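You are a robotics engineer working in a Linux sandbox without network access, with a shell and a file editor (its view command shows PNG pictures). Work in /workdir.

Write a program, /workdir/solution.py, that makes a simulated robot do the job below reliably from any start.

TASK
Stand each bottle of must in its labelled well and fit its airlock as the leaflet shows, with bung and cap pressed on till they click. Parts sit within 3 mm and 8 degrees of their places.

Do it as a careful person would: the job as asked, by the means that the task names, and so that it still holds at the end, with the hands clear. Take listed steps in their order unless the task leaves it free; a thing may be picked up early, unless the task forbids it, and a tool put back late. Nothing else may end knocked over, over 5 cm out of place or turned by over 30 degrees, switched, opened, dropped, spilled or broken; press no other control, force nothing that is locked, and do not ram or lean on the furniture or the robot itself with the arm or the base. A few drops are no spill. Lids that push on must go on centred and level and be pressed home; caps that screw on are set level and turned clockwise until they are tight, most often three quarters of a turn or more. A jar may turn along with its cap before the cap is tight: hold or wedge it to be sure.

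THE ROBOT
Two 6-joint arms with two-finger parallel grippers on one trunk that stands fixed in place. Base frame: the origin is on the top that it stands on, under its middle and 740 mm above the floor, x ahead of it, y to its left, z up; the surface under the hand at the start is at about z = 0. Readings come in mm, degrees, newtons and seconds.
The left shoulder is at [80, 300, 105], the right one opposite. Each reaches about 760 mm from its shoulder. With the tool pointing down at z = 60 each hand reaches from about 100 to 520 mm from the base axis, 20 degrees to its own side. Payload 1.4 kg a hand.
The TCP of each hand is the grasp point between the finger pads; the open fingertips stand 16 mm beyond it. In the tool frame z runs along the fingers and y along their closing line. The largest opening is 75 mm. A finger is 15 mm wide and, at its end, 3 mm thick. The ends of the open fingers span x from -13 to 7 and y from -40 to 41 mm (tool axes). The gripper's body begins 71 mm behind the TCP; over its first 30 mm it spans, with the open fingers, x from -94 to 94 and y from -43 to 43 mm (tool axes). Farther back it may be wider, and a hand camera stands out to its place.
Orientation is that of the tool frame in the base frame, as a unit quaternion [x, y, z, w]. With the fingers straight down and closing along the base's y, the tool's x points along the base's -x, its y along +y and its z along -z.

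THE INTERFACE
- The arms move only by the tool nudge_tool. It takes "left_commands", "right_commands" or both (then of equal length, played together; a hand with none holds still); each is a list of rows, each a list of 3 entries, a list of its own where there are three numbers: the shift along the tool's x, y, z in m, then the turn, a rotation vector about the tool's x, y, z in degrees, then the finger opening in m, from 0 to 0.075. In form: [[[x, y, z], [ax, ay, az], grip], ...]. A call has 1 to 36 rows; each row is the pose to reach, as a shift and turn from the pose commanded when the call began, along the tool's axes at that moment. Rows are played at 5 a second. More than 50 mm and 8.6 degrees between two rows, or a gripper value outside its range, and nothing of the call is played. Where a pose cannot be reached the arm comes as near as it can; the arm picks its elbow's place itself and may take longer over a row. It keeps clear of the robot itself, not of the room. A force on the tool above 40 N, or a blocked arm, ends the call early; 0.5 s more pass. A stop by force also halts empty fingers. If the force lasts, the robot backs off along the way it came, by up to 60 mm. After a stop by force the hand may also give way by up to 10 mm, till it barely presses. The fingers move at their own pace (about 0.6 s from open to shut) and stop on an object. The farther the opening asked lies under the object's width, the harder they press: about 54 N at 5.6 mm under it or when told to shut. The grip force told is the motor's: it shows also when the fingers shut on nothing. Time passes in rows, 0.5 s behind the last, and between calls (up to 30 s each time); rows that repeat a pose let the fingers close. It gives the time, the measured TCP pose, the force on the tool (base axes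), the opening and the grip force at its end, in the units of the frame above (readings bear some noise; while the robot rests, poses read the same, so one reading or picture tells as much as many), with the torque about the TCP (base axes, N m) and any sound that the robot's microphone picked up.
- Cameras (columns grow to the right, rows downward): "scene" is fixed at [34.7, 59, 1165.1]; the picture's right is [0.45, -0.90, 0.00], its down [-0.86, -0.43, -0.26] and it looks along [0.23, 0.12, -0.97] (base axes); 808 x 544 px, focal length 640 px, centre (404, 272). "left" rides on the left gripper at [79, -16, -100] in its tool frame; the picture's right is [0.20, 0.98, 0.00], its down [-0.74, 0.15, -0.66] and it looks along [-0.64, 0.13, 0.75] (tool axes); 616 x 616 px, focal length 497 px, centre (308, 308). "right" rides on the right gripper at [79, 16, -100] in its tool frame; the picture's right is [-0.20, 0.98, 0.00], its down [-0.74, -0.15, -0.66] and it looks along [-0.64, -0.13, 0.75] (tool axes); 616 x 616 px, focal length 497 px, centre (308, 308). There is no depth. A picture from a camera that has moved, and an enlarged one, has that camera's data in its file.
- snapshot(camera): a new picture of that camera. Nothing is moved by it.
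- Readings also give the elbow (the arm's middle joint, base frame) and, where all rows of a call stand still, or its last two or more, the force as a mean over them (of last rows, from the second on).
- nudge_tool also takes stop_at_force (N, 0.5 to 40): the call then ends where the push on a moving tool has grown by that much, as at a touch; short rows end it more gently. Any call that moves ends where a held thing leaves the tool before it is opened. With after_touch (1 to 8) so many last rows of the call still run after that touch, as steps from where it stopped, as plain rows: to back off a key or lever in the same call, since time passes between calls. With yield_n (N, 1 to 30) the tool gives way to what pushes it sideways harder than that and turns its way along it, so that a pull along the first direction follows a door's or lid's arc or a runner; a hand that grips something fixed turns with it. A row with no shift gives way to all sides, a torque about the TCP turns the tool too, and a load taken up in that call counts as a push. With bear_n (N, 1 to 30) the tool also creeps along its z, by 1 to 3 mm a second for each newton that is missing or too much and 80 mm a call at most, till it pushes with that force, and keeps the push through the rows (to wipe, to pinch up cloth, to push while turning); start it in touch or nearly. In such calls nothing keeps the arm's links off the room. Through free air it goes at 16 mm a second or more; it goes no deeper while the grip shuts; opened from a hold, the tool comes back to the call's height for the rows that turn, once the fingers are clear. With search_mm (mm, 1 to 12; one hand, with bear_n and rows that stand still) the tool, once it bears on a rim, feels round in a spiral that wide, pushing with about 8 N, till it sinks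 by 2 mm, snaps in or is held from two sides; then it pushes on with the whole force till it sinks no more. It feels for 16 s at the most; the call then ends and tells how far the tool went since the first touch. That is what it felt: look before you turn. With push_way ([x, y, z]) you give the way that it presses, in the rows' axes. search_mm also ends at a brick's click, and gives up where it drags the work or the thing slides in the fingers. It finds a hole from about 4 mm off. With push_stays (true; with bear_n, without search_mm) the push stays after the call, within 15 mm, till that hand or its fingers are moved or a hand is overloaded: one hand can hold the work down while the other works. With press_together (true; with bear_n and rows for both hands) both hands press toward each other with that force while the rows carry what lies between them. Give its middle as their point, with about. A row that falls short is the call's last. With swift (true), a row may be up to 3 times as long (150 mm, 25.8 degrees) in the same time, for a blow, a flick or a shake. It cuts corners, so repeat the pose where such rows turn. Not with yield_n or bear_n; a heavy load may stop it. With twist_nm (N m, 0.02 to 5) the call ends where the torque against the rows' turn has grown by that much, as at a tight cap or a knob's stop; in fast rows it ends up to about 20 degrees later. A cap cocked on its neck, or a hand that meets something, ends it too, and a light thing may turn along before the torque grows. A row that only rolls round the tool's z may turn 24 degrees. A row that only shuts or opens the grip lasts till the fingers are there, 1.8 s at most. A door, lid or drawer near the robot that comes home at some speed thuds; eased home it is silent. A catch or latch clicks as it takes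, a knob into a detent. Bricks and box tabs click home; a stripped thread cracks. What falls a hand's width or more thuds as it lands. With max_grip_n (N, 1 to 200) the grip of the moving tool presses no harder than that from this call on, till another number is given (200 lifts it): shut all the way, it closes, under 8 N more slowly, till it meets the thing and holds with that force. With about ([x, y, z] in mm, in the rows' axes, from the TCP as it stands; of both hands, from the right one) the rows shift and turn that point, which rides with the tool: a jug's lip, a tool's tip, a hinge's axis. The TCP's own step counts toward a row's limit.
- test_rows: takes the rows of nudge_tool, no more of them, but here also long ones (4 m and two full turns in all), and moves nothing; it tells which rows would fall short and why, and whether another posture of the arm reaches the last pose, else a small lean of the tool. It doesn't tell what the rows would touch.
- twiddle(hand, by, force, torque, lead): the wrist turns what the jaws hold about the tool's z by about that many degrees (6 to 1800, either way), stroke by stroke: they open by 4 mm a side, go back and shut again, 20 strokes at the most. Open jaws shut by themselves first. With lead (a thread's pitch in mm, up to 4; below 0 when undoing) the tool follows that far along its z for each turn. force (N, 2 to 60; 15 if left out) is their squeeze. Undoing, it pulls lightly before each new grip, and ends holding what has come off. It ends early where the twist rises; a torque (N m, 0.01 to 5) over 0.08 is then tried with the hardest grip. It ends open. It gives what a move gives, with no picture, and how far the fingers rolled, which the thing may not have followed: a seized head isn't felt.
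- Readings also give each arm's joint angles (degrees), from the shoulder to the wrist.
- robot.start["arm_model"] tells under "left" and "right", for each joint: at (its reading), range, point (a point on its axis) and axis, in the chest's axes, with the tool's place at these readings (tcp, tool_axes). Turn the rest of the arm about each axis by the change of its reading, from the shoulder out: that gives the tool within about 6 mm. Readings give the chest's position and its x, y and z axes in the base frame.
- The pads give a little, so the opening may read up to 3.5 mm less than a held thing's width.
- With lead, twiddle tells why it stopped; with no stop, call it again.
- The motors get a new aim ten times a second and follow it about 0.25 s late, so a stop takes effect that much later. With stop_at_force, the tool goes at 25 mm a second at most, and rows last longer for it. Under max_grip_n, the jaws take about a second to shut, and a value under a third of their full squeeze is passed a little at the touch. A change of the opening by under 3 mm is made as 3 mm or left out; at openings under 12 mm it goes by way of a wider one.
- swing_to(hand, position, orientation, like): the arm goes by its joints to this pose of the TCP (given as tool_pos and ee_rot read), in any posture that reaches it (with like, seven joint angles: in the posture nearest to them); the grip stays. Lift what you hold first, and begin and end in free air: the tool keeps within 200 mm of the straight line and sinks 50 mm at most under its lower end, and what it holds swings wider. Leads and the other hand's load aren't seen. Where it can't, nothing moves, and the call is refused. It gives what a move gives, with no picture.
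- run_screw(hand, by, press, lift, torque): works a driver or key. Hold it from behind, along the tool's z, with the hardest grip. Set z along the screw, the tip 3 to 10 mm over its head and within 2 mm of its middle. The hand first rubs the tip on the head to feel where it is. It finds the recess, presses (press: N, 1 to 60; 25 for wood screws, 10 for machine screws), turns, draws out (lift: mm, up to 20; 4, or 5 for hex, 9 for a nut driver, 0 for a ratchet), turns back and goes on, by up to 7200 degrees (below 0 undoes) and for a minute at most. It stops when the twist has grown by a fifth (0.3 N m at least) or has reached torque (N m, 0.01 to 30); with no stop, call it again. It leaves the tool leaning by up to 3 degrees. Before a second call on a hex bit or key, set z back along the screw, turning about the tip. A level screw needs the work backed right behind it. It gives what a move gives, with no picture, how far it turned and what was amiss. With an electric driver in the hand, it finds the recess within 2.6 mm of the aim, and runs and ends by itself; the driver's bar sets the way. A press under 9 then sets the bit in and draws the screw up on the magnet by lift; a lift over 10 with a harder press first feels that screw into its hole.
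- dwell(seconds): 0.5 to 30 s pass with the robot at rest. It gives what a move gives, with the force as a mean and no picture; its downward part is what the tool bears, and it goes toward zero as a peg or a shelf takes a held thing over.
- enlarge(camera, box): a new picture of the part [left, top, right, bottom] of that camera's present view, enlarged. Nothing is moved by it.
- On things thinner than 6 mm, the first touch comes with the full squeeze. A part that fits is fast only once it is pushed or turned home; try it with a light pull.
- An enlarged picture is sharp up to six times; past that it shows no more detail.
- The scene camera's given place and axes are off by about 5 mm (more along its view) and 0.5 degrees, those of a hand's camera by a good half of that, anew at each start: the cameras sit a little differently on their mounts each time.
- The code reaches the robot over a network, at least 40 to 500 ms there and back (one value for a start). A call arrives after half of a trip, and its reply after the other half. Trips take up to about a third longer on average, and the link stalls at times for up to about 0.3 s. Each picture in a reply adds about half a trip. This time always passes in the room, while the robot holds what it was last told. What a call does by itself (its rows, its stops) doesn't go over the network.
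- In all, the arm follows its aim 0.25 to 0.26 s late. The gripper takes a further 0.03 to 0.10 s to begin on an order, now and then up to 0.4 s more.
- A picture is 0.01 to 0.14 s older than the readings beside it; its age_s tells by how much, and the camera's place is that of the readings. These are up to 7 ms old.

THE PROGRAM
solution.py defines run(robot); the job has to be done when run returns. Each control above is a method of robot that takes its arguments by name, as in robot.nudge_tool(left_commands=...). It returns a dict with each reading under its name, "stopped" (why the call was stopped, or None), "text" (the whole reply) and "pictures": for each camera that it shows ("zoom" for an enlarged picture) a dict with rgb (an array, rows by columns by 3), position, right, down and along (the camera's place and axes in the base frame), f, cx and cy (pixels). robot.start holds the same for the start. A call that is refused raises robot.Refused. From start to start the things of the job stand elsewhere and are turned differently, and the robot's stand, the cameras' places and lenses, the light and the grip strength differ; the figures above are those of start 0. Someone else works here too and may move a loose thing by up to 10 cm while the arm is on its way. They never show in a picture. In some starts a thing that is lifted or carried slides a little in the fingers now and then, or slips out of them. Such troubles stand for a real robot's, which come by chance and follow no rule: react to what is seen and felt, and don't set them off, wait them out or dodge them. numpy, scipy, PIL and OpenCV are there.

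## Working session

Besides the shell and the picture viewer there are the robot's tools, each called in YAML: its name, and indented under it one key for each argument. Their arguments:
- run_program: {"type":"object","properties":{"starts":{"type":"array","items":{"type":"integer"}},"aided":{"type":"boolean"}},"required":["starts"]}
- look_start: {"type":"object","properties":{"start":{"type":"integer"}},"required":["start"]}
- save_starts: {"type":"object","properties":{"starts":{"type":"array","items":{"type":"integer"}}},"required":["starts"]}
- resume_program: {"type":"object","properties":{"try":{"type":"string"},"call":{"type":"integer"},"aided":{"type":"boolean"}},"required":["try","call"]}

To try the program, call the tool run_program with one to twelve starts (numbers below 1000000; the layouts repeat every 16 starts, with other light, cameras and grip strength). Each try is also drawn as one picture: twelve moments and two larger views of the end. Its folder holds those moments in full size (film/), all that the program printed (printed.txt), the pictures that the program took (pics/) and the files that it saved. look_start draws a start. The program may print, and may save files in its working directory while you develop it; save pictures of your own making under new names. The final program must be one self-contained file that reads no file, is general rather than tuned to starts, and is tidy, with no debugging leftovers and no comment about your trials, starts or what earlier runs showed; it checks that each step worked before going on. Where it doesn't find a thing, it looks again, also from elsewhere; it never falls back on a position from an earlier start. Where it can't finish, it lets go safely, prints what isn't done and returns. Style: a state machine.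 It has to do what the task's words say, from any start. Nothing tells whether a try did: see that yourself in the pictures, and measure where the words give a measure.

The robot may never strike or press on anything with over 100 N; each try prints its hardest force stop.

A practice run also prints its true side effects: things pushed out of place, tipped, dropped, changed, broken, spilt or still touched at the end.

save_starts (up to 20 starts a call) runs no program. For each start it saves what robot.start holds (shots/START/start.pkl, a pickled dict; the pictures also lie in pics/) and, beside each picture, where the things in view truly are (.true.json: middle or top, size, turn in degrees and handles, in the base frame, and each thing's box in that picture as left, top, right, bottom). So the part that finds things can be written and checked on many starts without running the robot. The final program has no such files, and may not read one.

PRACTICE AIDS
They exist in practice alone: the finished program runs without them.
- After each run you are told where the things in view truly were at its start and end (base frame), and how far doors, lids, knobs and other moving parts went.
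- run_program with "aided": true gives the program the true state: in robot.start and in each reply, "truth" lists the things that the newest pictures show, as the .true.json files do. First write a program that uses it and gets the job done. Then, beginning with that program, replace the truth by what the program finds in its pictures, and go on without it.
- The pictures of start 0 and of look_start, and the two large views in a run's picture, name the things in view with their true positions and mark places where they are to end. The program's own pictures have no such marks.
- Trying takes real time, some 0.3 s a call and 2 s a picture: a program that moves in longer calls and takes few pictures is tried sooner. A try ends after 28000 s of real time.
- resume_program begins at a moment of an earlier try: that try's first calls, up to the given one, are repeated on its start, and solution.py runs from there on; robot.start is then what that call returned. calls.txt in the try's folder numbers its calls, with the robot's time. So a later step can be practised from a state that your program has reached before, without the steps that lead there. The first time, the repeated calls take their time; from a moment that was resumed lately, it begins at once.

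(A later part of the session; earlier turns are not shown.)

```bash
cd /workdir && cat src/90_job.py
```

```text
# ---------------------------------------------------------------------------------------------
# The job, as a state machine: each state does one step, checks it and returns the next state
# ---------------------------------------------------------------------------------------------

class Job:
    PATIENCE = 10

    def __init__(self, robot):
        self.link = Link(robot)
        self.hands = {side: Hand(self.link, side) for side in SIDE}
        self.scene = SceneCamera(self.link)
        self.planner = Planner(World(), self.hands)
        self.overhead = camera_pose(robot.start["pictures"]["scene"]).pos
        self.hand = self.hands["left"]
        self.move = self.site = None
        self.views, self.flaws = [], []
        self.setbacks = self.searches = self.attempts = self.clicks = 0

    def run(self):
        state = self.prepare
        while state is not None:
            try:
                state = state()
            except Setback as setback:
                print(f"Setback in {state.__name__}: {setback}")
                self.setbacks += 1
                state = self.remedy(state)

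    def remedy(self, state):
        """The state that follows a setback in a state."""
        if state in (self.finish, self.give_up):
            return self.report
        if self.setbacks > 2 * self.PATIENCE:
            return self.give_up
        if state == self.press:
            return self.release
        if state == self.release:
            return self.release if self.hand.load else self.verify
        if state == self.verify and self.hand.load is None:
            return self.look_again
        return self.lift_clear if self.hand.holds() and self.move.thing not in self.world.others else self.back_off

    @property
    def world(self):
        return self.planner.world

    @property
    def step(self):
        return min(self.world.built.values())

    @property
    def wary(self):
        return not self.world.wells

    @property
    def clicked(self):
        """Whether the piece that is being moved has clicked home."""
        return PIECES[self.move.thing.name].clicks and self.link.clicks > self.clicks

    def travel(self, hand, joints, wary=False):
        hand.travel(self.planner.room(hand.side, wary=wary), joints)

    def park(self, hand):
        self.travel(hand, hand.parking, self.wary)

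    def use(self, side):
        """Makes way for a hand."""
        self.park(self.hands[OTHER[side]])
        self.hand = self.hands[side]

    def open_parking(self, side):
        """The parking place that leaves most of what is of interest in the scene camera's sight."""
        joints, hidden = parking_places(self.hands[side].arm, self.overhead)
        return joints[(hidden @ self.world.interest + 0.002 * abs(joints - REST).sum(1)).argmin()]

    def look(self, camera):
        """A camera's whole view, with the robot masked."""
        view = camera.survey()
        view.hide_balls(MAST[:2], 10)
        for side, hand in self.hands.items():
            view.hide_balls(np.vstack([base_balls(side)] + [hand.body(1)] * (camera is not hand.camera)), 12)
        return view

    def look_down(self):
        """The scene camera's view, with the arms moved aside."""
        for side in (self.hand.side, OTHER[self.hand.side]):
            self.travel(self.hands[side], self.open_parking(side), self.wary)
        return self.look(self.scene)

    def look_from(self, sides, points, rises, rank=0, wary=True, **aim):
        """A view of points by one of these hands, the best or one further down the ranks; None if there is none."""
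        options = [(rating, side, q) for side in sides for rating, q in
                   viewpoints(self.planner.free_room(side, wary=wary), self.hands[side].camera, points, rises, **aim)[:12]]
        options = sorted((option for option in options if option[0] > 0.0), key=lambda option: -option[0])
        for _, side, q in options[3 * rank:][:3]:
            self.use(side)
            self.hand.arm.grip = WIDE_OPEN
            try:
                self.travel(self.hand, q, wary)
            except NoWay:
                continue
            return self.look(self.hand.camera)
        return None

    def look_over(self, sides, weights):
        """A hand's view of as much of the table as it can take in, going by the weights of its cells."""
        wanted = weights > 0.02 * weights.max()
        return self.look_from(sides, CELLS[wanted], (42, 90), weights=weights[wanted])

    # -- Getting to know the table

    def prepare(self):
        """Raises the hands off the table and checks their cameras."""
        for side, hand in self.hands.items():
            start, pitch = hand.arm.pose, links(side, hand.arm.joints)[2][1][:, 1]
            raised = start.turned(turn(-45 * pitch), start.pos).shifted(170 * UP)
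            hand.arm.play([start.shifted(20 * UP)] + [raised] * 4)
            hand.camera.calibrate()
            hand.parking = self.open_parking(side)
            self.park(hand)
            if hand.camera.support < 0.9:
                hand.camera.calibrate()
        return self.survey

    def survey(self):
        """Maps the table roughly from above, with the arms moved aside in turn."""
        for _ in range(2):
            self.views.append(self.look_down())
            self.world.review(self.views[-1])
            if not self.world.missing():
                break
        return self.explore

    def explore(self):
        """Has each hand look over its part of the table until it has seen enough things to be calibrated by."""
        for side in SIDE:
            weights = within_reach(side) * (0.3 + self.world.interest + near([thing.middle for thing in self.world.things()], 50))
            found = 0
            for count in range(9):
                view = self.look_over([side], weights)
                if view is None:
                    break
                self.world.spot(view)
                self.views.append(view)
                weights[cells_shown(view)] *= 0.2
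                found += sum(thing.quality > 0.4 for thing in view.found)
                if count >= 4 and found >= 12:
                    break
        return self.calibrate

    def calibrate(self):
        """Finds the errors of the arms' readings and of the scene camera, then draws the map anew."""
        cameras = [self.scene] + [hand.camera for hand in self.hands.values()]
        adjust(cameras, self.views)
        for view in self.views:
            self.world.spot(view)
        adjust(cameras, self.views)
        self.planner.world = World()
        for view in self.views:
            self.world.merge(view)
        for view in self.views[::-1]:
            if self.world.holder is not None and not self.world.wells:
                self.world.read_wells(view)
        self.views.clear()
        for side, hand in self.hands.items():
            hand.parking = self.open_parking(side)
        self.park(self.hand)
        return self.choose

    def search(self):
        """Looks for what is missing, by the hands and from above, first where it is likeliest to be."""
        world, checked = self.world, []
        world.interest **= 0.4
        for count in range(14):
            for thing in world.doubtful():
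                if all(norm(thing.middle - place) > 40 for place in checked):
                    checked.append(thing.middle)
                    world.interest[near(thing.middle, thing.shape.radius + 35)] += 10.0
            view = self.look_down() if count % 5 == 2 else self.look_over(SIDE, world.interest)
            if view is not None:
                world.review(view)
            if not self.lacking():
                break
        self.park(self.hand)
        return self.choose

    def read_wells(self):
        """Reads the holder's labels, which are on one of its long sides."""
        nearer = np.sign(self.world.holder.pose.local(np.zeros(3))[1])
        for rank, side in itertools.product(range(4), (nearer, -nearer)):
            holder = self.world.holder.pose
            dots = holder.apply(np.vstack([label(well, side)[0][::4] for well in WELLS]))
            facing = side * holder.rot[:, 1]
            view = self.look_from(SIDE, dots + 12 * facing, (28, 72), rank, wary=rank < 1, facing=facing)
            if view is not None:
                self.world.review(view)
                self.world.read_wells(view)
            if self.world.wells:
                self.park(self.hand)
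                return self.choose
        raise Setback("the labels cannot be read")

    def lacking(self):
        """Whether the holder or a piece that this step needs is not on the map."""
        needed = {"holder"} | {self.world.name(flavour, self.step) for flavour in FLAVOURS}
        return bool(needed.intersection(self.world.missing()))

    def choose(self):
        if self.step == len(STEPS) or self.setbacks > self.PATIENCE:
            return self.finish
        self.world.review(self.look(self.scene))
        if self.lacking() and self.searches < 2:
            self.searches += 1
            return self.search
        if self.world.holder is not None and not self.world.wells:
            return self.read_wells
        waiting = [flavour for flavour in FLAVOURS if self.world.built[flavour] == self.step]
        self.move = self.planner.choose(waiting, self.step) if self.world.wells else None
        if self.move is None:
            self.setbacks += 3
            return self.search
        self.attempts = 0
        return self.fetch

    # -- Moving one piece

    def fetch(self):
        """Takes the chosen thing and lifts it."""
        thing, stance = self.move.thing, self.move.pick
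        self.use(stance.hand)
        hand, self.site = self.hand, None
        self.planner.tried.append(stance)
        hand.arm.grip = PIECES[thing.name].opening
        tool = backed(stance.tool, STAND_OFF)
        self.travel(hand, hand.arm.solve(hand.reachable(tool, tool.pos)))
        try:
            pose = hand.find(thing)
        except Setback:
            self.world.lose(thing)
            self.world.review(self.look(hand.camera))
            raise
        hand.shut(thing.name, hand.straddle(thing.name, thing.shape, pose, stance.tilt))
        self.world.others.remove(thing)
        hand.lift()
        self.planner.tried.pop()
        self.clicks = self.link.clicks
        return self.carry if self.move.flavour else self.lay_down

    def carry(self):
        """Carries the load to just above its seat and finds what it is to sit on."""
        hand, flavour, step = self.hand, self.move.flavour, self.step
        seat, below = self.world.seat(flavour, step), self.world.support(flavour, step)
        stance = self.planner.seatings(flavour, step).get((hand.side, self.move.put.tilt), self.move.put)
        above = seat.shifted((hand.piece.clear + LEEWAY) * UP)
        self.use(hand.side)
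        self.travel(hand, hand.arm.solve(hand.reachable(carried_to(stance.tool, hand.load.pose, above), above.pos)))
        standing = self.world.standing_on(flavour, step)
        if below is self.world.holder and self.post_watcher(self.planner.lookouts(stance, flavour)):
            self.site = WatchedSite(hand, below, seat, standing, self.hands[OTHER[hand.side]])
        else:
            self.site = Site(hand, below, seat, standing, self.world.stacks(flavour) if step else [])
        hand.measure(self.site, 16.0)
        return self.insert

    def post_watcher(self, lookouts):
        """Sends the other hand to one of these lookouts, a different one at each attempt; tells whether it got there."""
        for _, joints in lookouts[3 * self.attempts % max(len(lookouts), 1):][:12:2]:
            try:
                self.travel(self.hands[OTHER[self.hand.side]], joints)
                return True
            except NoWay:
                continue
        return False

    def insert(self):
        self.hand.insert(self.site)
        return self.seating(self.hand.piece)

    def seating(self, piece):
        return self.press if piece.clicks else self.centre if piece.play else self.release

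    def centre(self):
        self.hand.centre(self.site)
        return self.release

    def press(self):
        self.hand.press(self.site, self.clicks)
        return self.release

    def release(self):
        if not self.hand.piece.play and not self.hand.piece.clicks:
            self.hand.push(self.site, 1.0)
        self.hand.let_go()
        self.hand.withdraw(RETREAT)
        return self.verify

    def verify(self):
        """Checks that the piece sits well and has clicked if it should; if not, takes hold of it again."""
        hand, name, flavour = self.hand, self.move.thing.name, self.move.flavour
        piece = PIECES[name]
        self.attempts += 1
        pose, well_seated = hand.inspect(name, self.site)
        if self.clicked if piece.clicks else well_seated:
            return self.note
        if self.attempts >= 4:
            self.flaws.append(f"the {STEPS[self.step]} of the {flavour} must is not quite home")
            return self.note
        hand.shut(name, hand.straddle(name, piece.shown, pose, self.move.put.tilt))
        hand.arm.carry(piece.weight)
        if hand.measure(self.site, inserted=True)[2] > 5:
            return self.lift_clear
        hand.aim_at_seat(self.site)
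        return self.seating(piece) if piece.clicks or piece.play else self.insert

    def look_again(self):
        """Checks from farther back a piece that went into its seat but could not be made out there."""
        if self.attempts < 3 and not self.clicked:
            self.hand.withdraw(20.0)
            return self.verify
        if not self.clicked:
            self.flaws.append(f"the {STEPS[self.step]} of the {self.move.flavour} must could not be checked")
        return self.note

    def note(self):
        """Enters the piece as fitted."""
        self.world.built[self.move.flavour] += 1
        self.setbacks = self.searches = 0
        self.use(self.hand.side)
        return self.choose

    def lay_down(self):
        """Puts the load on a free spot of the table, from where it can be taken in a better way."""
        hand, goal = self.hand, self.move.goal
        name = hand.load.name
        tool = carried_to(self.move.put.tool, hand.load.pose, goal.shifted(45 * UP))
        self.travel(hand, hand.arm.solve(hand.reachable(tool, tool.pos)))
        pose = hand.set_down(goal)
        hand.let_go()
        self.world.others.append(Thing(name, goal.shifted((pose.pos - goal.pos) * [1, 1, 0]), 0.7, 4.0))
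        hand.withdraw(STAND_OFF)
        self.setbacks += 1
        return self.choose

    # -- Setbacks and the end

    def lift_clear(self):
        """Raises the load off its seat, unless it turns out to be fast there; then tries again or lays it down."""
        hand, site = self.hand, self.site
        hand.arm.carry(hand.piece.weight)
        if site is not None and hand.depth(site) > 5:
            hand.arm.bear(hand.arm.joints)
            hand.rise(8 * UP * (not self.clicked), free=False)
            if self.clicked or (hand.rise(hand.depth(site) * UP, free=False) > 14 and not hand.piece.play):
                hand.aim_at_seat(site)
                return self.seating(hand.piece)
        elif site is None and hand.arm.pose.pos[2] < 200:
            hand.rise(30 * UP)
        self.site = None
        self.use(hand.side)
        self.world.review(self.look(self.scene))
        self.attempts += 1
        if self.move.flavour and self.attempts < 4 and self.setbacks <= self.PATIENCE:
            return self.carry
        self.planner.tried.append(self.move.put)
        self.move = self.planner.laying(self.move.thing, {(hand.side, self.move.pick.tilt): self.move.pick}) or self.move
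        return self.carry if self.move.flavour else self.lay_down

    def back_off(self):
        """Frees the hand and takes it out of the way."""
        hand = self.hand
        hand.let_go()
        if self.planner.room(hand.side).gap(hand.arm.joints, hand.balls()) < 10:
            hand.withdraw(RETREAT)
        self.park(hand)
        return self.choose

    def give_up(self):
        """Lowers what is still in the hand until something bears it, and lets go."""
        hand = self.hand
        while hand.holds() and hand.rise(-12 * UP, free=False) < 7:
            continue
        hand.unburden()
        hand.let_go()
        hand.withdraw(RETREAT)
        return self.finish

    def finish(self):
        for hand in (self.hand, self.hands[OTHER[self.hand.side]]):
            self.park(hand)
        return self.report

    def report(self):
        undone = [f"the {flavour} must lacks: {', '.join(('place in its well',) + STEPS[1:] if not built else STEPS[built:])}"
                  for flavour, built in self.world.built.items() if built < len(STEPS)]
        print("Not done: " + "; ".join(undone + self.flaws) if undone or self.flaws else "All three airlocks are fitted.")


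def run(robot):
    Job(robot).run()
```

```bash
cd /workdir && cat src/60_cameras.py && cat dev/x8.py dev/devlog.py dev/trace.py dev/x6.py dev/build.py
```

```text
def mosaic(link, camera, whole, low, high, scale, boxes):
    """The part of a whole picture between the pixels low and high, magnified by scale and overlaid with enlarged
    pictures of the boxes. These are sharper and better exposed; they are brought to one brightness."""
    focal, centre = scale * whole["f"], scale * (np.array([whole["cx"], whole["cy"]]) - low)
    size = (scale * (np.array(high) - low)).astype(int).tolist()

    def laid_out(picture):
        share = focal / picture["f"]
        shift = centre - 0.5 - share * np.array(optics(picture)[1])
        return cv2.warpAffine(picture["rgb"].astype(np.float32), np.column_stack([share * np.eye(2), shift]), size,
                              borderValue=[np.nan] * 3)

    rgb = np.nan_to_num(laid_out(whole), nan=100.0)
    for box in boxes:
        part = laid_out(link.picture(camera, box))
        covered = np.isfinite(part).all(2)
        old, new = rgb[covered][::50] + 1, part[covered][::50] + 1
        unclipped = np.maximum(old, new) <= max(np.median(np.maximum(old, new)), 235)
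        rgb[covered] = part[covered] * np.median(old[unclipped] / new[unclipped])
    return {**whole, "rgb": rgb, "f": focal, "cx": centre[0], "cy": centre[1]}


class Fingers:
    """The edges of both open fingers as the hand's camera sees them, in tool axes."""

    OUTER = np.array([[8.2, 1.7, 14.0], [8.8, 6.6, -15.2], [10.2, 21.2, -52.0]])
    INNER = np.array([[6.3, 0.0, 15.0], [-4.0, 0.0, 15.0], [-16.3, -0.2, 0.5], [-44.0, 1.5, -32.0]])
    radius, pivot = 50.0, 0.0

    def __init__(self, opening):
        self.opening = opening

    def both(self, points):
        return [(points + [0, self.opening / 2, 0]) * [1, sign, 1] for sign in (1, -1)]

    def outline(self, eye, step):
        """Tangents run so that the picture's normals point from the fingers into the open."""
        points, tangents = [], []
        for line, sense in ((self.OUTER[:2], 1), (self.INNER, -1)):
            for corners, sign in zip(self.both(line), (sense, -sense)):
                for a, b in zip(corners, corners[1:]):
                    points.append(a + np.linspace(0.08, 0.85, 10)[:, None] * (b - a))
                    tangents.append(np.tile(sign * unit(b - a), (10, 1)))
        return np.vstack(points), np.vstack(tangents)

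    def hulls(self):
        tip = np.vstack([self.OUTER[:2], self.INNER[:3], [[-29, 0, -15], [-29, 6.6, -15], [8.8, 0, -15]]])
        root = np.vstack([tip[[1, 5, 6, 7]], lattice((-70, 11), (0, 27), (-62, -72))])
        return self.both(tip) + self.both(root) + [lattice((-90, 8), (-75, 75), (-58, -90))]


class HandCamera:
    """A hand's camera. Its views are placed by the arm's readings, so what it measures relative to
    the tool is exact even where those are off. error: the arm's zero."""

    LIKELY_ERROR = np.array([0.6, 0.6, 0.6, 3.0, 2.5, 3.0])
    LIKELY_BEND = np.array([0.3, 0.3, 0.3, 0.5, 0.4, 0.4])

    def __init__(self, arm):
        picture = arm.link.picture(arm.hand)
        self.arm, self.error = arm, arm.zero
        self.mount, self.support = arm.read_pose.inverse() @ camera_pose(picture), 0.6
        self.optics = optics(picture)

    def corrected(self, view, error, bend=0.0):
        return correction(self.arm.hand, view.joints, error, bend) @ view.told

    def lens(self, tool):
        return Lens(tool @ self.mount, *self.optics)

    def frame(self, points):
        """The square part of the picture that holds these points."""
        lens = self.lens(self.arm.pose)
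        pixels = np.clip(lens.project(points), 0, lens.size)
        side = int(np.clip(np.ptp(pixels, axis=0).max(), lens.size[0] / 6 + 1, lens.size[0]))
        corner = np.clip((pixels.max(0) + pixels.min(0) - side) / 2, 0, lens.size - side).astype(int)
        return [*corner, *(corner + side)] if side < 0.9 * lens.size[0] else None

    def view(self, picture):
        view = View(picture, self, self.arm.read_pose @ self.mount, self.arm.read_joints)
        view.hide([self.arm.pose.apply(cloud) for cloud in Fingers(self.arm.opening).hulls()], 0.7)
        return view

    def look(self, points=None):
        """A view of these points, or the whole view."""
        return self.view(self.arm.link.picture(self.arm.hand, None if points is None else self.frame(points)))

    def survey(self):
        """The whole view, with the part beyond the fingers taken apart so that they do not set its exposure."""
        link, size = self.arm.link, np.array(self.optics[2])
        side = int(0.52 * size[0])
        boxes = [0, 0, side, side], [size[0] - side, 0, size[0], side]
        return self.view(mosaic(link, self.arm.hand, link.picture(self.arm.hand), (0, 0), size * [1, 0.8], 1.4, boxes))

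    def calibrate(self):
        """Finds how the camera sits on its mount from the outline of the open fingers; the best fit counts."""
        view = View(self.arm.link.picture(self.arm.hand), told=self.mount)
        fingers = Fingers(self.arm.opening)
        points, _, normals = traced(view, fingers, Pose(np.zeros(3)), 1.0)
        local = lattice(np.arange(-8, 8.1, 0.8), np.arange(-8, 8.1, 0.8), np.arange(-18, 18.1, 2))
        shifts = local @ self.mount.rot.T
        pixels = view.project(points + shifts[:, None])
        light = cv2.GaussianBlur(np.log(view.rgb.mean(2) + 20), (0, 0), 2.0)
        contrast = abs(view.lookup(light, pixels + 3 * normals) - view.lookup(light, pixels - 3 * normals))
        guess = Pose(shifts[(np.minimum(contrast, 0.5).mean(1) - 0.0004 * norm(local * [1, 1, 0.5]) ** 2).argmax()])
        result = fit(view, fingers, guess, [3, 3, 3, 0.1, 0.1, 0.1], (1.5, 1.0, 0.7, 0.5))
        if result.support > self.support:
            self.mount, self.support = result.pose.inverse() @ self.mount, result.support


class SceneCamera:
    """The fixed camera. error: how far (mm, degrees) it sits off its told pose, in its own axes."""

    LIKELY_ERROR = np.array([2.5, 2.5, 6.0, 0.27, 0.27, 0.27])

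    def __init__(self, link):
        self.link, self.error = link, np.zeros(6)

    def corrected(self, view, error, bend=0.0):
        return view.told @ Pose(error[:3], turn(error[3:]))

    def survey(self):
        """A view of the table with about a pixel for each mm."""
        whole = self.link.picture("scene")
        lens = Lens(camera_pose(whole), *optics(whole))
        pixels = np.clip(lens.project(lattice((0, 780), (-800, 900), (0, 200))), 0, lens.size)
        low, high = pixels.min(0), pixels.max(0)
        zoom = np.clip(1.0 / lens.scale([300, 0, 0]), 1.84, 5.0)
        tile = lens.size / zoom
        counts = np.ceil((high - low) / (0.96 * tile)).astype(int)
        corners = np.clip(list(itertools.product(*map(np.linspace, low, np.maximum(high - tile, low), counts))),
                          0, lens.size - tile)
        return View(mosaic(self.link, "scene", whole, low, high, 1.08 * zoom, np.hstack([corners, corners + tile])), self)


class Sightings:
    """The things found in some views, as points and upright axes in the axes of their cameras."""

    def __init__(self, views):
        rows = []
        for index, view in enumerate(views):
            for thing in view.found:
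                shape, big = thing.shape, thing.shape in (BOTTLE, HOLDER)
                spots = [[x, 0, shape.top] for x in WELLS[::2]] if shape is HOLDER else [[0, 0, shape.pivot]]
                for spot in spots if thing.quality > 0.35 and thing.name in (*PIECES, "holder") else ():
                    point, lying = thing.pose.apply(spot), (view.eye @ thing.pose).axis[2] < 0.7
                    pixel = norm(point) / view.focal
                    rows.append((index, thing.name, point, thing.pose.axis, shape.radius if lying else spot[2],
                                 np.hypot(2.5 if view.close else 1.0, 0.7 * pixel),
                                 norm(point) * (0.5 * pixel / shape.radius if view.close else 0.2), big and view.close))
        self.count = len(rows)
        (self.view, self.name, self.point, self.axis,
         self.height, self.across, self.along, self.upright) = map(np.array, zip(*rows) if rows else [[]] * 8)

    def placed(self, eyes):
        """The points, the lines of sight to them and the axes, in the base frame."""
        pos, rot = np.array([eye.pos for eye in eyes])[self.view], np.array([eye.rot for eye in eyes])[self.view]
        rays, axes = ((rot @ vectors[..., None])[..., 0] for vectors in (self.point, self.axis))
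        return pos + rays, unit(rays), axes

    def misfit(self, eyes, slack):
        """A function of the eyes that tells how far the things are from standing upright on the table, and at
        one place in all views. Sightings are paired as they lie now, give or take slack (mm)."""
        points, rays, _ = self.placed(eyes)
        spreads = (np.hypot(self.across, slack)[:, None, None] ** 2 * np.eye(3)
                   + self.along[:, None, None] ** 2 * rays[:, :, None] * rays[:, None])
        first, second = np.nonzero((self.name[:, None] == self.name) & (self.view[:, None] < self.view))
        scales = np.linalg.inv(np.linalg.cholesky(spreads[first] + spreads[second]))
        apart = norm((scales @ (points[first] - points[second])[..., None])[..., 0])
        rivals = ((first[:, None] == first) & (self.view[second][:, None] == self.view[second])
                  | (second[:, None] == second) & (self.view[first][:, None] == self.view[first]))
        paired = (apart < 4) & ~(rivals & (apart < apart[:, None])).any(1)
        first, second, scales = first[paired], second[paired], scales[paired]

        def misses(eyes):
            points, _, axes = self.placed(eyes)
            return np.concatenate([(scales @ (points[first] - points[second])[..., None]).ravel(),
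                                   (points[:, 2] - self.height) / np.sqrt(spreads[:, 2, 2]),
                                   np.degrees(axes[self.upright, :2]).ravel() / np.hypot(0.7, slack / 8)])
        return misses


def adjust(cameras, views):
    """Finds the errors of the cameras' poses from the things found in their views. Each view of a hand
    lies a little off besides, as its arm bends."""
    sightings, close = Sightings(views), [view for view in views if view.close]
    likely = np.array([camera.LIKELY_ERROR for camera in cameras] + [HandCamera.LIKELY_BEND] * len(close))

    def eyes(shares):
        errors = dict(zip(cameras + close, shares.reshape(likely.shape) * likely))
        return [view.camera.corrected(view, errors[view.camera], errors.get(view)) for view in views]

    def softened(misses):
        return np.sign(misses) * 2 * np.sqrt(np.log1p(np.square(misses / 2)))

    shares = np.zeros(likely.size)
    for slack in (30.0, 15.0, 7.0, 3.0, 0.0) if sightings.count else ():
        misses = sightings.misfit(eyes(shares), slack)
        shares = least_squares(lambda shares: np.append(softened(misses(eyes(shares))), shares), shares, max_nfev=6).x
    for camera, error in zip(cameras, shares.reshape(likely.shape) * likely):
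        camera.error[:] = error
    for view, eye in zip(views, eyes(shares)):
        view.eye = eye


def run(robot):
    link=Link(robot); arm=Arm(link,'left')
    def show(tag): builtins.print(tag,'read',arm.read_pose.pos.round(1),arm.read_joints.round(2),'aim',arm.solve(arm.aim).round(2),'t',link.readings['time_s'])
    q0=np.array([10,10,90,40,100,10.]); 
    def probe(tag):
        out=[]
        for s in (1,-1):
            arm.play([forward('left',q0+4*s)]*2+[forward('left',q0+s*k) for k in (3,2,1,0,0,0)]); out.append(arm.read_joints-q0)
        builtins.print(tag,'centre',((out[0]+out[1])/2).round(2),'half',((out[0]-out[1])/2).round(2))
    arm.play([arm.aim.shifted(80*UP)]); arm.play([forward('left',q0)]*3); probe('A'); probe('A')
    P=forward('left',q0+[3,-2,2,3,-3,2])
    def swing(P):
        r=link.call('swing_to',hand='left',position=P.pos.tolist(),orientation=Rotation.from_matrix(P.rot).as_quat().tolist(),like=list(arm.reading('joint angles'))); arm.aim=P
        builtins.print([l for l in r['text'].split('\n') if not l.startswith(('left_','right_','chest'))],r['stopped'])
    show('before'); swing(P); show('swung'); probe('B')
    show('before'); swing(arm.aim); show('swung same'); probe('C')
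    swing(arm.read_pose); show('swung read'); probe('D')
    r=link.call('nudge_tool',**arm.rows(arm.aim,[arm.aim.shifted(k*5*UP) for k in range(1,10)]),stop_at_force=0.5); builtins.print(r['stopped']); arm.aim=arm.read_pose; probe('E stopped')
    swing(arm.read_pose); probe('F')
# ---- development logging ----
import sys, pickle, builtins, time as _time
sys.path.insert(0,'/workdir/dev')
np.set_printoptions(precision=2,suppress=True,linewidth=170)
_LOG=[]; _out=open('dev.txt','w'); _N=[0]
def say(*a): builtins.print('[%d]'%_N[0],*a,file=_out,flush=True)
_call=Link.call
def _logged(self,control,**k):
    _N[0]+=1
    try: r=_call(self,control,**k)
    except Exception as e: say('EXC',control,repr(e)); raise
    d=dict(r)
    if 'pictures' in d: d['pictures']={c:{**p,'rgb':cv2.imencode('.png',p['rgb'])[1] if KEEP_PICS else None} for c,p in d['pictures'].items()}
    _LOG.append((_N[0],control,k,d))
    if 'left_tool_pos' in r:
        extra=[l for l in r['text'].split('\n') if not l.startswith(('left_','right_','chest','time_s','stops so far','left joints','right joints','head pan'))]
        if extra or r['stopped']: say('   text:',r['stopped'],extra)
    return r
KEEP_PICS=False
Link.call=_logged
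def save_log(robot):
    pickle.dump((robot.start,_LOG),open('log.pkl','wb'))
def truth(link,name=None):
    for n,c,k,r in _LOG[::-1]:
        if 'truth' in r: return [t for t in r['truth'] if name is None or name in t['name']]
    return [t for t in link.robot.start.get('truth',[]) if name is None or name in t['name']]
# ---- development tracing ----
import os, functools
NM={'bottle holder':'holder','airlock holder':'rack','leaflet':'leaflet','rubber bung':'bung','airlock cup':'cup','airlock bell':'bell','airlock cap':'cap','plum must bottle':'plum','grape must bottle':'grape','quince must bottle':'quince'}
def print(*a): builtins.print(*a); say('PRINT',*a)
_last=[None,None]; _depth=[0]; JOB=[None]
def shape_name(s):
    for n in ('BOTTLE','BUNG','CUP','BELL','CAP','HOLDER'):
        if s is globals()[n]: return n
    return '~'+shape_name(s.solid)
def _drawn(f):
    def g(view,shape,pose,*a,**k):
        _depth[0]+=1
        try: r=f(view,shape,pose,*a,**k)
        finally: _depth[0]-=1
        if _depth[0]==0:
            if _last[0] is not view.rgb: _last[:]=view.rgb,np.clip(view.rgb[...,::-1]*1.2,0,255).astype(np.uint8)
            im=_last[1]; px=traced(view,shape,r.pose,max(9/view.scale(r.pose.pos),.3))[1]
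            for p in px[view.shows(px)]: cv2.circle(im,tuple(np.round(p*8).astype(int).tolist()),9,(0,255,0),-1,cv2.LINE_AA,3)
            o=im[::-1,::-1].copy(); cv2.putText(o,'s%.2f'%r.support,(5,50),0,.7,(0,255,255),2); os.makedirs('fit',exist_ok=True); cv2.imwrite('fit/%04d.jpg'%_N[0],o)
            c=shape.pivot
            say('    fit',shape_name(shape),'s%.2f v%.2f'%(r.support,r.sight),'at',r.pose.along(c).round(1),'lean',np.degrees(r.pose.axis[:2]).round(1),'moved %.1f %.1f'%(norm(r.pose.along(c)-pose.along(c)),angle_between(r.pose.axis,pose.axis)))
        return r
    return g
locate=_drawn(locate); track=_drawn(track)
def _after(cls,name,note):
    f=getattr(cls,name)
    @functools.wraps(f)
    def g(self,*a,**k):
        r=f(self,*a,**k); note(self,r,*a,**k); return r
    setattr(cls,name,g)
def _state(name):
    f=getattr(Job,name)
    @functools.wraps(f)
    def g(self):
        JOB[0]=self; say('STATE',name,'t=%.0f'%self.link.readings['time_s'])
        if name=='choose': snap(self)
        if name=='calibrate' and DUMP: dump_views(self)
        if name==STOP_AT[0] and STOP_AT[1](self): return None
        return f(self)
    setattr(Job,name,g)
def _enc(o):
    if isinstance(o,Pose): return ('P',o.pos,o.rot)
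    if isinstance(o,Thing): return ('T',o.name,_enc(o.pose),o.quality,o.blur,o.overhead)
    return {k:_enc(v) for k,v in o.items()} if isinstance(o,dict) else [_enc(v) for v in o] if isinstance(o,(list,tuple)) else o
def _dec(o):
    if isinstance(o,tuple): return Pose(*o[1:]) if o[0]=='P' else Thing(o[1],_dec(o[2]),*o[3:])
    return {k:_dec(v) for k,v in o.items()} if isinstance(o,dict) else [_dec(v) for v in o] if isinstance(o,list) else o
def snap(job):
    os.makedirs('state',exist_ok=True)
    H={s:[{k:v for k,v in vars(o).items() if k not in('link','arm','camera')} for o in (h,h.arm,h.camera)] for s,h in job.hands.items()}
    pickle.dump(_enc([H,vars(job.world),job.hand.side,job.scene.error]),open('state/%04d.pkl'%_N[0],'wb'))
def restore(job,path):
    H,W,side,err=_dec(pickle.load(open(path,'rb')))
    for s,h in job.hands.items():
        for o,d in zip((h,h.arm,h.camera),H[s]): vars(o).update(d)
        h.camera.error=h.arm.zero
    vars(job.world).update(W); job.hand=job.hands[side]; job.scene.error=err
def dump_views(job):
    V=[dict(src='scene' if not v.close else v.camera.arm.hand,told=_enc(v.told),joints=v.joints,rgb=v.rgb.astype(np.float16),hidden=np.packbits(v.hidden>0),optics=(v.focal,v.centre,v.size)) for v in job.views]
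    pickle.dump(V,open('views.pkl','wb'))
for _n in ('prepare','survey','explore','calibrate','search','read_wells','choose','fetch','carry','insert','centre','press','release','verify','lay_down','lift_clear','back_off','finish','look_again','give_up'):
    if hasattr(Job,_n): _state(_n)
def _map(W): return ' '.join('%s%s(%d,%d)%.2f'%(t.name,'~'*int(t.lying),*t.middle[:2],t.quality) for t in [W.holder]+W.others if t)
_prev=[[]]
def _reviewed(W,r,view):
    now=[t for t in [W.holder]+W.others if t]; old=_prev[0]
    new=[t for t in now if not any(n==t.name and norm(m-t.middle)<8 for n,m in old)]; gone=[(n,m) for n,m in old if not any(n==t.name and norm(m-t.middle)<8 for t in now)]
    say('  map +',' '.join('%s%s(%d,%d)%.2f'%(t.name,'~'*int(t.lying),*t.middle[:2],t.quality) for t in new),'-',' '.join('%s(%d,%d)'%(n,*m[:2]) for n,m in gone),'missing',W.missing())
    _prev[0]=[(t.name,t.middle) for t in now]
    im=np.clip(view.rgb[...,::-1],0,255).astype(np.uint8).copy(); im[view.hidden>0]=im[view.hidden>0]//4*3
    for t in now:
        p=view.project(t.middle).astype(int)
        if abs(p).max()<5000: cv2.putText(im,'%s%.1f'%(t.name[:3],t.quality),(int(p[0]),int(p[1])),0,.8,(0,255,0),2)
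    os.makedirs('map',exist_ok=True); cv2.imwrite('map/%04d.jpg'%_N[0],im,[1,70])
_after(World,'review',_reviewed)
_adj=adjust
def adjust(cams,views):
    _adj(cams,views); say('  ADJUST',*[c.error.round(1) for c in cams],[len(v.found) for v in views])
_after(Planner,'choose',lambda s,m,*a: say('  MOVE',None if m is None else '%s %s %s tilt %d cost %.1f+%.1f -> %s %s'%(m.thing.name,m.thing.middle.round(),m.pick.hand,m.pick.tilt,m.pick.cost,m.put.cost,m.flavour,m.goal.pos.round())))
_after(Hand,'measure',lambda s,r,*a,**k: say('  measure',r,'opening',s.arm.opening))
_after(Hand,'shut',lambda s,r,*a: say('  shut',s.arm.opening,s.arm.reading('grasp_force'),'lever',s.arm.lever))
_after(Hand,'push',lambda s,r,site,F: say('  push',F,s.arm.reading('contact_force'),s.arm.opening))
_after(Hand,'inspect',lambda s,r,name,site: say('  INSPECT',name,site.miss(r[0],PIECES[name].shown.above)[0],site.beside(r[0])[:2] if name in FLAVOURS else '','ang %.1f'%angle_between(r[0].axis,site.pose.axis),r[1]))
_after(Site,'beside',lambda s,r,*a: say('  beside',r))
_after(Arm,'trim',lambda s,r,point,goal,*a: say('    trim',(s.pose.apply(point)-goal).round(1)))
_after(HandCamera,'calibrate',lambda s,r: say('  calib',s.support,s.mount.pos))
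_after(World,'read_wells',lambda s,r,*a: say('  wells',s.wells))
_after(Arm,'stroke',lambda s,r,q,way,F: say('  stroke',F,s.reading('contact_force'),s.opening))
_after(Hand,'find',lambda s,r,t: say('  FOUND',t.name,(r.along(t.shape.pivot)-t.pose.along(t.shape.pivot)).round(1),'lean',np.degrees(r.axis[:2]).round(1),'blur %.1f'%t.blur))
_sp=World.spot
def _spot(W,view):
    _depth[0]+=1
    try: _sp(W,view)
    finally: _depth[0]-=1
World.spot=_spot
_fo=could_hold
def could_hold(view,pose,fl):
    yaw=np.array([heading(pose.pos-view.eye.pos)]); foot=pose.along(90)-90*UP
    say('  flavour',fl,[[round(float(rating(view,KINDS[f].probes[k:k+1],foot[None],yaw,False)[0]),2) for f in FLAVOURS] for k in (1,0)]); return _fo(view,pose,fl)
RESUME=None; DUMP=False; STOP_AT=(None,None)
def run(robot):
    job=Job(robot)
    try:
        if RESUME:
            restore(job,'/workdir/runs/'+RESUME+'.pkl'); job.prepare=job.choose
        job.run()
    except Exception:
        import traceback; say(traceback.format_exc()); raise
    finally: save_log(robot)
DUMP=True
import glob,sys
def build(tail=None,out='/workdir/solution.py'):
    s=''.join(open(f).read() for f in sorted(glob.glob('/workdir/src/*.py')))
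    if tail: s+='\n\n'+''.join(open('/workdir/dev/'+t).read()+'\n' for t in tail)
    open(out,'w').write(s.rstrip()+'\n')
if __name__=='__main__':
    build(None,'/workdir/dev/sol.py'); build(sys.argv[1:] or None)
```

```bash
cd /workdir && cat src/50_vision.py
```

```text
# ---------------------------------------------------------------------------------------------
# Finding things in pictures
# ---------------------------------------------------------------------------------------------

def camera_pose(picture):
    u, _, vt = np.linalg.svd(np.array([picture["right"], picture["down"], picture["along"]], float).T)
    return Pose(np.array(picture["position"], float), u @ vt)


def optics(picture):
    """Focal length, centre and size."""
    return picture["f"], (picture["cx"] - 0.5, picture["cy"] - 0.5), picture["rgb"].shape[1::-1]


def tone(rgb, reference):
    """Lightness, redness and yellowness against a reference colour."""
    logs = np.log((rgb + 10) / (reference + 10)).astype(np.float32)
    return logs @ np.array([[1 / 3, 1, 0], [1 / 3, -1, 1], [1 / 3, 0, -1]], np.float32)


class Lens:
    """A pinhole camera: its pose, focal length, centre and picture size."""

    def __init__(self, eye, focal, centre, size):
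        self.eye, self.focal, self.centre, self.size = eye, focal, np.array(centre), np.array(size)

    def project(self, points):
        local = self.eye.local(points)
        return self.centre + self.focal * local[..., :2] / np.maximum(local[..., 2:], 1e-3)

    def scale(self, point):
        """Pixels for each mm at a point."""
        return self.focal / max(self.eye.local(point)[2], 1.0)

    def inside(self, pixels, margin=2):
        return ((pixels >= margin) & (pixels <= self.size - 1 - margin)).all(-1)


class View(Lens):
    """A picture, with a mask of the parts of it that are hidden by something in front.
    doubt: how far (mm, degrees) a thing may lie from the place on the table at which it shows."""

    def __init__(self, picture, camera=None, told=None, joints=None):
        """told: the camera's pose as the readings have it; joints: the readings of the arm that carries it."""
        self.camera, self.told, self.joints = camera, told or camera_pose(picture), joints
        super().__init__(camera.corrected(self, camera.error) if camera else self.told, *optics(picture))
        self.rgb = cv2.GaussianBlur(picture["rgb"].astype(np.float32), (0, 0), 0.8)
        self.hidden = np.zeros(self.rgb.shape[:2], np.uint8)
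        self.close = joints is not None
        self.doubt = np.array([10, 10, 8, 3, 3, 8] if self.close else [8, 8, 0.5, 0.3, 0.3, 8])
        self.maps, self.found = {}, []

    @contextmanager
    def masking(self):
        """What is hidden within this block shows again after it."""
        hidden = self.hidden.copy()
        try:
            yield
        finally:
            self.hidden = hidden

    def covers(self, points):
        """Which of the points are in the picture, and near enough to tell small things apart."""
        return self.inside(self.project(points)) & (norm(points - self.eye.pos) < (640 if self.close else np.inf))

    def blur(self, point):
        """How well (mm) this view tells where on the table a thing at this point stands."""
        ray = self.eye.pos - point
        return norm([2.5, 2.0 / self.scale(point), 0.02 * norm(ray) * self.close]) / max(unit(ray)[2], 0.2)

    def lookup(self, image, pixels):
        spots = np.clip(pixels + 0.5, 0, self.size - 1).astype(int)
        return image[spots[..., 1], spots[..., 0]]

    def shows(self, pixels):
        return self.inside(pixels) & (self.lookup(self.hidden, pixels) == 0)

    def hide(self, hulls, margin=1.0):
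        """Masks the convex hulls of these clouds of points, widened by margin (mm)."""
        for cloud in hulls:
            cloud = cloud[self.eye.local(cloud)[:, 2] > 15]
            if len(cloud) > 2:
                hull = cv2.convexHull(np.clip(self.project(cloud), -9999, 9999).round().astype(np.int32))
                cv2.fillConvexPoly(self.hidden, hull, 1)
                width = int(2 * margin * self.scale(cloud.mean(0)))
                cv2.polylines(self.hidden, [hull], True, 1, min(max(width, 1), 200))

    def hide_balls(self, balls, margin):
        for ball in balls:
            if self.eye.local(ball[:3])[2] > 60:
                cv2.circle(self.hidden, self.project(ball[:3]).astype(int).tolist(),
                           int(1.1 * (ball[3] + margin) * self.scale(ball[:3])), 1, -1)

    def table_colour(self):
        for side in (400, 700):
            pixels = self.project(lattice(range(100, 560, 10), range(-side, side + 1, 10), [0]))
            pixels = pixels[self.shows(pixels)]
            if len(pixels) > 150:
                return np.median(self.lookup(self.rgb, pixels), 0)
        return np.median(self.rgb.reshape(-1, 3), 0)

    def likeness(self, colour):
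        """How well each pixel matches a colour, from 0 to 1."""
        if not self.maps:
            self.maps["tone"] = cv2.split(tone(self.rgb, self.table_colour()))
        if colour not in self.maps:
            depths = [np.min([np.minimum(channel - low, high - channel) / np.float32(soft)
                              for channel, (low, high), soft in zip(self.maps["tone"], box, SOFTNESS)], 0)
                      for box in COLOURS[colour]]
            self.maps[colour] = np.clip(np.max(depths, 0) + 0.5, 0, 1)
        return self.maps[colour]

    def ridges(self, pixels, normals, reach):
        """The contrast of the edges met from -reach to reach pixels along each normal, and where they lie."""
        steps = np.arange(-reach - 2.0, reach + 3.0)
        sideways = normals[:, ::-1] * [-1, 1]
        profile = 0.0
        for side in (-1.5, 1.5, 0.0):
            spots = ((pixels + side * sideways)[:, None] + normals[:, None] * steps[:, None]).astype(np.float32)
            profile = profile + cv2.remap(self.rgb, spots, None, cv2.INTER_LINEAR, borderMode=cv2.BORDER_REPLICATE) / 3
        slope = norm(profile[:, 2:] - profile[:, :-2]) / 2
        before, here, after = slope[:, :-2], slope[:, 1:-1], slope[:, 2:]
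        contrast = here / (profile[:, 2:-2].mean(2) + 40) * ((here >= before) & (here > after))
        bend = np.minimum(before - 2 * here + after, -1e-6)
        return contrast * self.shows(spots[:, 2:-2]), steps[2:-2] + np.clip(0.5 * (before - after) / bend, -0.5, 0.5)

    def edges(self, pixels, normals, reach):
        """Offset along each normal to the best edge within about reach pixels, and its contrast."""
        contrast, offsets = self.ridges(pixels, normals, int(reach) + 2)
        best = (np.sqrt(np.minimum(contrast, 0.2)) * np.exp(-0.5 * (offsets / reach) ** 2)).argmax(1)
        return offsets[np.arange(len(best)), best], contrast[np.arange(len(best)), best]


def rating(view, probes, origins, yaws, whole=True):
    """How well the colours fit a thing at each of these places; whole marks it down as far as it is out of sight."""
    if len(origins) * len(probes[0][0]) > 100000:
        parts = zip(np.array_split(origins, 8), np.array_split(yaws, 8))
        return np.concatenate([rating(view, probes, *part, whole) for part in parts])
    turns = about(2, yaws).swapaxes(1, 2)
    score, sight = 0.0, 1.0
    for points, colour, weight in probes:
        pixels = view.project(origins[:, None] + points @ turns)
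        shown = view.shows(pixels)
        total = (view.lookup(view.likeness(colour), pixels) * shown).sum(1)
        score = score + weight * (total + (0.0 if weight > 0 else 0.5)) / (shown.sum(1) + 0.5)
        if weight > 0 and whole:
            sight = np.minimum(sight, shown.mean(1))
    return score * np.clip(2.5 * sight - 0.8, 0, 1)


def spaced(points, step):
    return points[(np.round(points[:, :2]) % step == 0).all(1)]


def scan(view, kind, origins, least=0.3, most=6):
    """The best places among origins for a thing of this kind, as (score, pose)."""
    points, colour, _ = kind.probes[0]
    if kind.yaws:
        origins = spaced(origins, 6)
        middle = view.project(origins + points.mean(0)[2] * UP)
        width = int(0.4 * kind.shape.radius * view.scale(origins.mean(0))) + 1 if len(origins) else 1
        nearby = cv2.blur(view.likeness(colour) * (view.hidden == 0), (width, width))
        origins = origins[view.inside(middle) & (view.lookup(nearby, middle) > 0.15)]
        origins, yaws = np.repeat(origins, len(kind.yaws), 0), np.tile(kind.yaws, len(origins))
    else:
        yaws = heading((origins - view.eye.pos).T)
    for count in (3, 9):
        kept = rating(view, [(points[::max(1, len(points) // count)], colour, 1.0)], origins, yaws, False) > 0.25
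        origins, yaws = origins[kept], yaws[kept]
    score = rating(view, kind.probes, origins, yaws)
    found = []
    while len(found) < most and len(score) and score.max() > least:
        best = score.argmax()
        found.append((score[best], Pose(origins[best], about(2, yaws[best]))))
        score[norm(origins - origins[best]) < 1.6 * kind.shape.radius] = 0.0
    return found


@dataclass
class Fit:
    """A fitted pose; support is the share of its outline in sight that lies on edges."""
    pose: Pose
    support: float
    sight: float


def traced(view, shape, pose, step):
    """The outline of a shape in a view: its points, their pixels and the normals in the picture."""
    points, tangents = shape.outline(pose.local(view.eye.pos), step)
    pixels = view.project(pose.apply(points))
    along = unit(view.project(pose.apply(points + 0.1 * tangents)) - pixels)
    return pose.apply(points), pixels, along[:, ::-1] * [1, -1]


class Trace:
    """The part of a shape's outline that is in sight, and how it moves across its normals (pixels)
    for each mm and degree that the shape moves."""

    def __init__(self, view, shape, pose, spacing):
        self.pose, self.centre = pose, pose.along(shape.pivot)
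        self.scale = view.scale(self.centre)
        points, pixels, normals = traced(view, shape, pose, max(spacing / self.scale, shape.radius / 25))
        shown = view.shows(pixels)
        self.sight, self.count = shown.mean(), shown.sum()
        points, self.pixels, self.normals = points[shown], pixels[shown], normals[shown]
        outward = ((self.pixels - view.centre) * self.normals).sum(1, keepdims=True)
        pull = np.hstack([view.focal * self.normals, -outward]) / view.eye.local(points)[:, 2:] @ view.eye.rot.T
        self.slopes = np.hstack([pull, np.radians(np.cross(points - self.centre, pull))])

    def since(self, start):
        return np.concatenate([self.centre - (start @ self.pose.inverse()).apply(self.centre),
                               turn_vector(self.pose.rot @ start.rot.T)])

    def moved(self, change):
        return self.pose.turned(turn(change[3:]), self.centre).shifted(change[:3])


def fit(view, shape, pose, doubt, reaches=(3.0, 2.0, 1.2, 0.8, 0.5, 0.4), prior=None):
    """Pulls a shape's outline onto the edges. doubt: how far it may lie (mm, degrees) from prior."""
    prior, stiffness = prior or pose, np.diag(1 / np.square(doubt))
    for reach in reaches:
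        trace = Trace(view, shape, pose, 2.5)
        if trace.count < 12:
            return Fit(pose, 0.0, trace.sight)
        width = max(reach * trace.scale, 2.0)
        offsets, contrast = view.edges(trace.pixels, trace.normals, width)
        change, noise, slopes = np.zeros(6), width / 4, trace.slopes
        for _ in range(5):
            miss = offsets - slopes @ change
            weights = np.clip(contrast / 0.03, 0, 1) ** 2 / (1 + (miss / noise) ** 2) / (3 * noise) ** 2
            change = np.linalg.solve(slopes.T * weights @ slopes + stiffness,
                                     slopes.T @ (weights * offsets) - stiffness @ trace.since(prior))
        pose = trace.moved(change)
    met = abs(offsets - slopes @ change) < max(1.0, 0.2 * trace.scale)
    return Fit(pose, np.mean(met & (contrast > 0.015)), trace.sight)


def anneal(view, shape, pose, doubt):
    """The pose within doubt whose outline meets most edges, found by a cooling swarm of guesses."""
    trace = Trace(view, shape, pose, 6.0)
    if trace.count < 12:
        return pose
    random = np.random.default_rng(0)
    doubt, slopes = np.array(doubt, np.float32), trace.slopes.astype(np.float32)
    scatter = np.sqrt(np.square(slopes * doubt).sum(1).mean())
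    reach = int(min(3 * scatter + 3, 120))
    contrast, _ = view.ridges(trace.pixels, trace.normals, reach)
    strength = np.clip((contrast - 0.008) / 0.04, 0, 1).astype(np.float32) ** 0.7
    rows = np.arange(trace.count) * strength.shape[1] + reach
    swarm = random.standard_normal((4000, 6), np.float32) * doubt
    for blur in np.geomspace(max(scatter / 4, 1.5), max(0.15 * trace.scale, 0.8), 6):
        near = np.arange(-int(2.5 * blur), int(2.5 * blur) + 1)
        soft = np.exp(grey_dilation(np.log(strength + 1e-4), structure=-0.5 * (near[None] / blur) ** 2))
        score = soft.ravel()[rows + np.clip(np.rint(swarm @ slopes.T), -reach, reach).astype(int)].mean(1)
        score -= 0.006 * np.square(swarm / doubt).sum(1)
        elite = swarm[np.argsort(-score)[:60]]
        spread = np.linalg.cholesky(np.linalg.inv(slopes.T @ slopes / trace.count * 8 / blur ** 2 + np.diag(4 / doubt ** 2)))
        swarm = np.vstack([elite, np.repeat(elite, 20, 0) + random.standard_normal((1200, 6)) @ spread.T]).astype(np.float32)
    return trace.moved(elite[0].astype(float))


@dataclass(eq=False)
class Thing:
    """blur: how well (mm) its place is known; overhead: whether the scene camera has made it out."""
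    name: str
    pose: Pose
    quality: float = 1.0
    blur: float = 0.0
    overhead: bool = False

    @property
    def shape(self):
        return KINDS[self.name].shape

    @property
    def middle(self):
        return self.pose.along(self.shape.top / 2)

    @property
    def lying(self):
        return self.pose.axis[2] < 0.7

    def hulls(self):
        return [self.pose.apply(cloud) for cloud in self.shape.hulls()]


def judged(view, kind, place):
    """The thing at a place that a scan found, rated by its colours, its edges and the table round it."""
    pose = place @ kind.rest
    quality = rating(view, kind.probes, place.pos[None], np.array([heading(place.rot[:, 0])]))[0]
    if kind.shape is not EASEL and quality > 0.2:
        result = fit(view, kind.shape, pose, view.doubt)
        ground = view.project(pose.along(kind.shape.top / 2) * [1, 1, 0] + arc(kind.shape.radius + 22, 0, count=24))
        table = view.lookup(view.likeness("table"), ground)[view.shows(ground)]
        quality *= min(0.2 + result.support, 1.0) * min(0.3 + 2.5 * table.sum() / (len(table) + 1), 1.0)
        quality *= 0.6 + 0.4 * len(table) / len(ground)
        pose = result.pose
    return Thing(kind.name, pose, quality)


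def detect(view, kinds, origins, least=0.3):
    """The things of these kinds in a view, best first. Each hides its pixels from those that follow."""
    options = [(judged(view, kind, place), kind, place) for kind in kinds for _, place in scan(view, kind, origins)]
    things = []
    with view.masking():
        for thing, kind, place in sorted(options, key=lambda option: -option[0].quality):
            if things and thing.quality > least / 2:
                thing = judged(view, kind, place)
            if thing.quality > least:
                things.append(thing)
                view.hide(thing.hulls(), 1.5)
    return things


def likely_shifts(view, shape, pose, spread, count):
    """The shifts across the line of sight, up to spread (mm), that lay most of an outline on edges."""
    scale = view.scale(pose.along(shape.pivot))
    _, pixels, normals = traced(view, shape, pose, max(5 / scale, shape.radius / 20))
    step = spread * scale / 12
    shifts = lattice(np.arange(-12, 13), np.arange(-12, 13), [0])[:, :2] * step
    soft = cv2.GaussianBlur(view.rgb, (0, 0), 0.5 * step)
    spots = pixels + shifts[:, None]
    inner, outer = (view.lookup(soft, spots + way * max(step, 1.5) * normals) for way in (-1, 1))
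    shown = view.shows(spots)
    contrast = np.minimum(norm(inner - outer) / ((inner + outer).mean(-1) / 2 + 40), 0.3) ** 0.5
    score = (contrast * shown).sum(1) / (shown.sum(1) + 0.1 * len(pixels) + 1)
    score *= 1 - 0.15 * (norm(shifts) / (spread * scale)) ** 2
    for _ in range(count):
        shift = shifts[score.argmax()]
        score[norm(shifts - shift) < 4 * step] = 0.0
        yield view.eye.rot[:, :2] @ shift / scale


def locate(view, shape, pose, spread, lean=2.0):
    """Fits a shape that lies within about spread (mm) and lean (degrees) of pose."""
    local = min(spread / 2, 0.12 * shape.radius + 1)
    starts = [pose]
    if spread > 2 * local:
        starts += [pose.shifted(shift) for shift in likely_shifts(view, shape, pose, spread, 4)]
    results = []
    for start in starts:
        for share in (1.0, 0.5):
            start = anneal(view, shape, start, share * np.repeat([local, lean], 3))
        results.append(fit(view, shape, start, np.repeat([spread, lean], 3), (1.0, 0.7, 0.5, 0.4, 0.3), pose))
    return max(results, key=lambda result: result.support * min(result.sight / 0.2, 1.0)
               - 0.03 * (norm(result.pose.along(shape.pivot) - pose.along(shape.pivot)) / spread) ** 2)


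def track(view, shape, pose, spread=4.0, lean=1.5):
    """Fits a shape that should lie close to pose, but may have slid."""
    near, far = (locate(view, shape, pose, scale * spread, scale * lean) for scale in (1, 3))
    return far if far.support > near.support + 0.06 else near


def could_hold(view, pose, flavour):
    """Whether the colour of the must in the bottle at pose fits this flavour about as well as any."""
    foot, yaw = pose.along(90) - 90 * UP, heading(pose.pos - view.eye.pos)
    fits = {name: rating(view, KINDS[name].probes[1:2], foot[None], np.array([yaw]), False)[0] for name in FLAVOURS}
    return fits[flavour] > max(fits.values()) - 0.1


def read_labels(view, holder):
    """The wells by flavour, as far as the dots on their labels show."""
    eye = holder.local(view.eye.pos) - 18 * UP
    side, wells = np.sign(eye[1]), {}
    for well in WELLS:
        dot, paper = (view.project(holder.apply(points)) for points in label(well, side))
        if abs(eye[1]) - 48 < 0.25 * norm(eye) or not view.shows(dot).all() or view.shows(paper).mean() < 0.4:
            continue
        shade = tone(*(np.median(view.lookup(view.rgb, pixels[view.shows(pixels)]), 0) for pixels in (dot, paper)))
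        for flavour, box in DOTS.items():
            if shade[0] < -0.15 and all(low < value < high for value, (low, high) in zip(shade[1:], box)):
                if flavour in wells:
                    return {}
                wells[flavour] = well
    return wells
```

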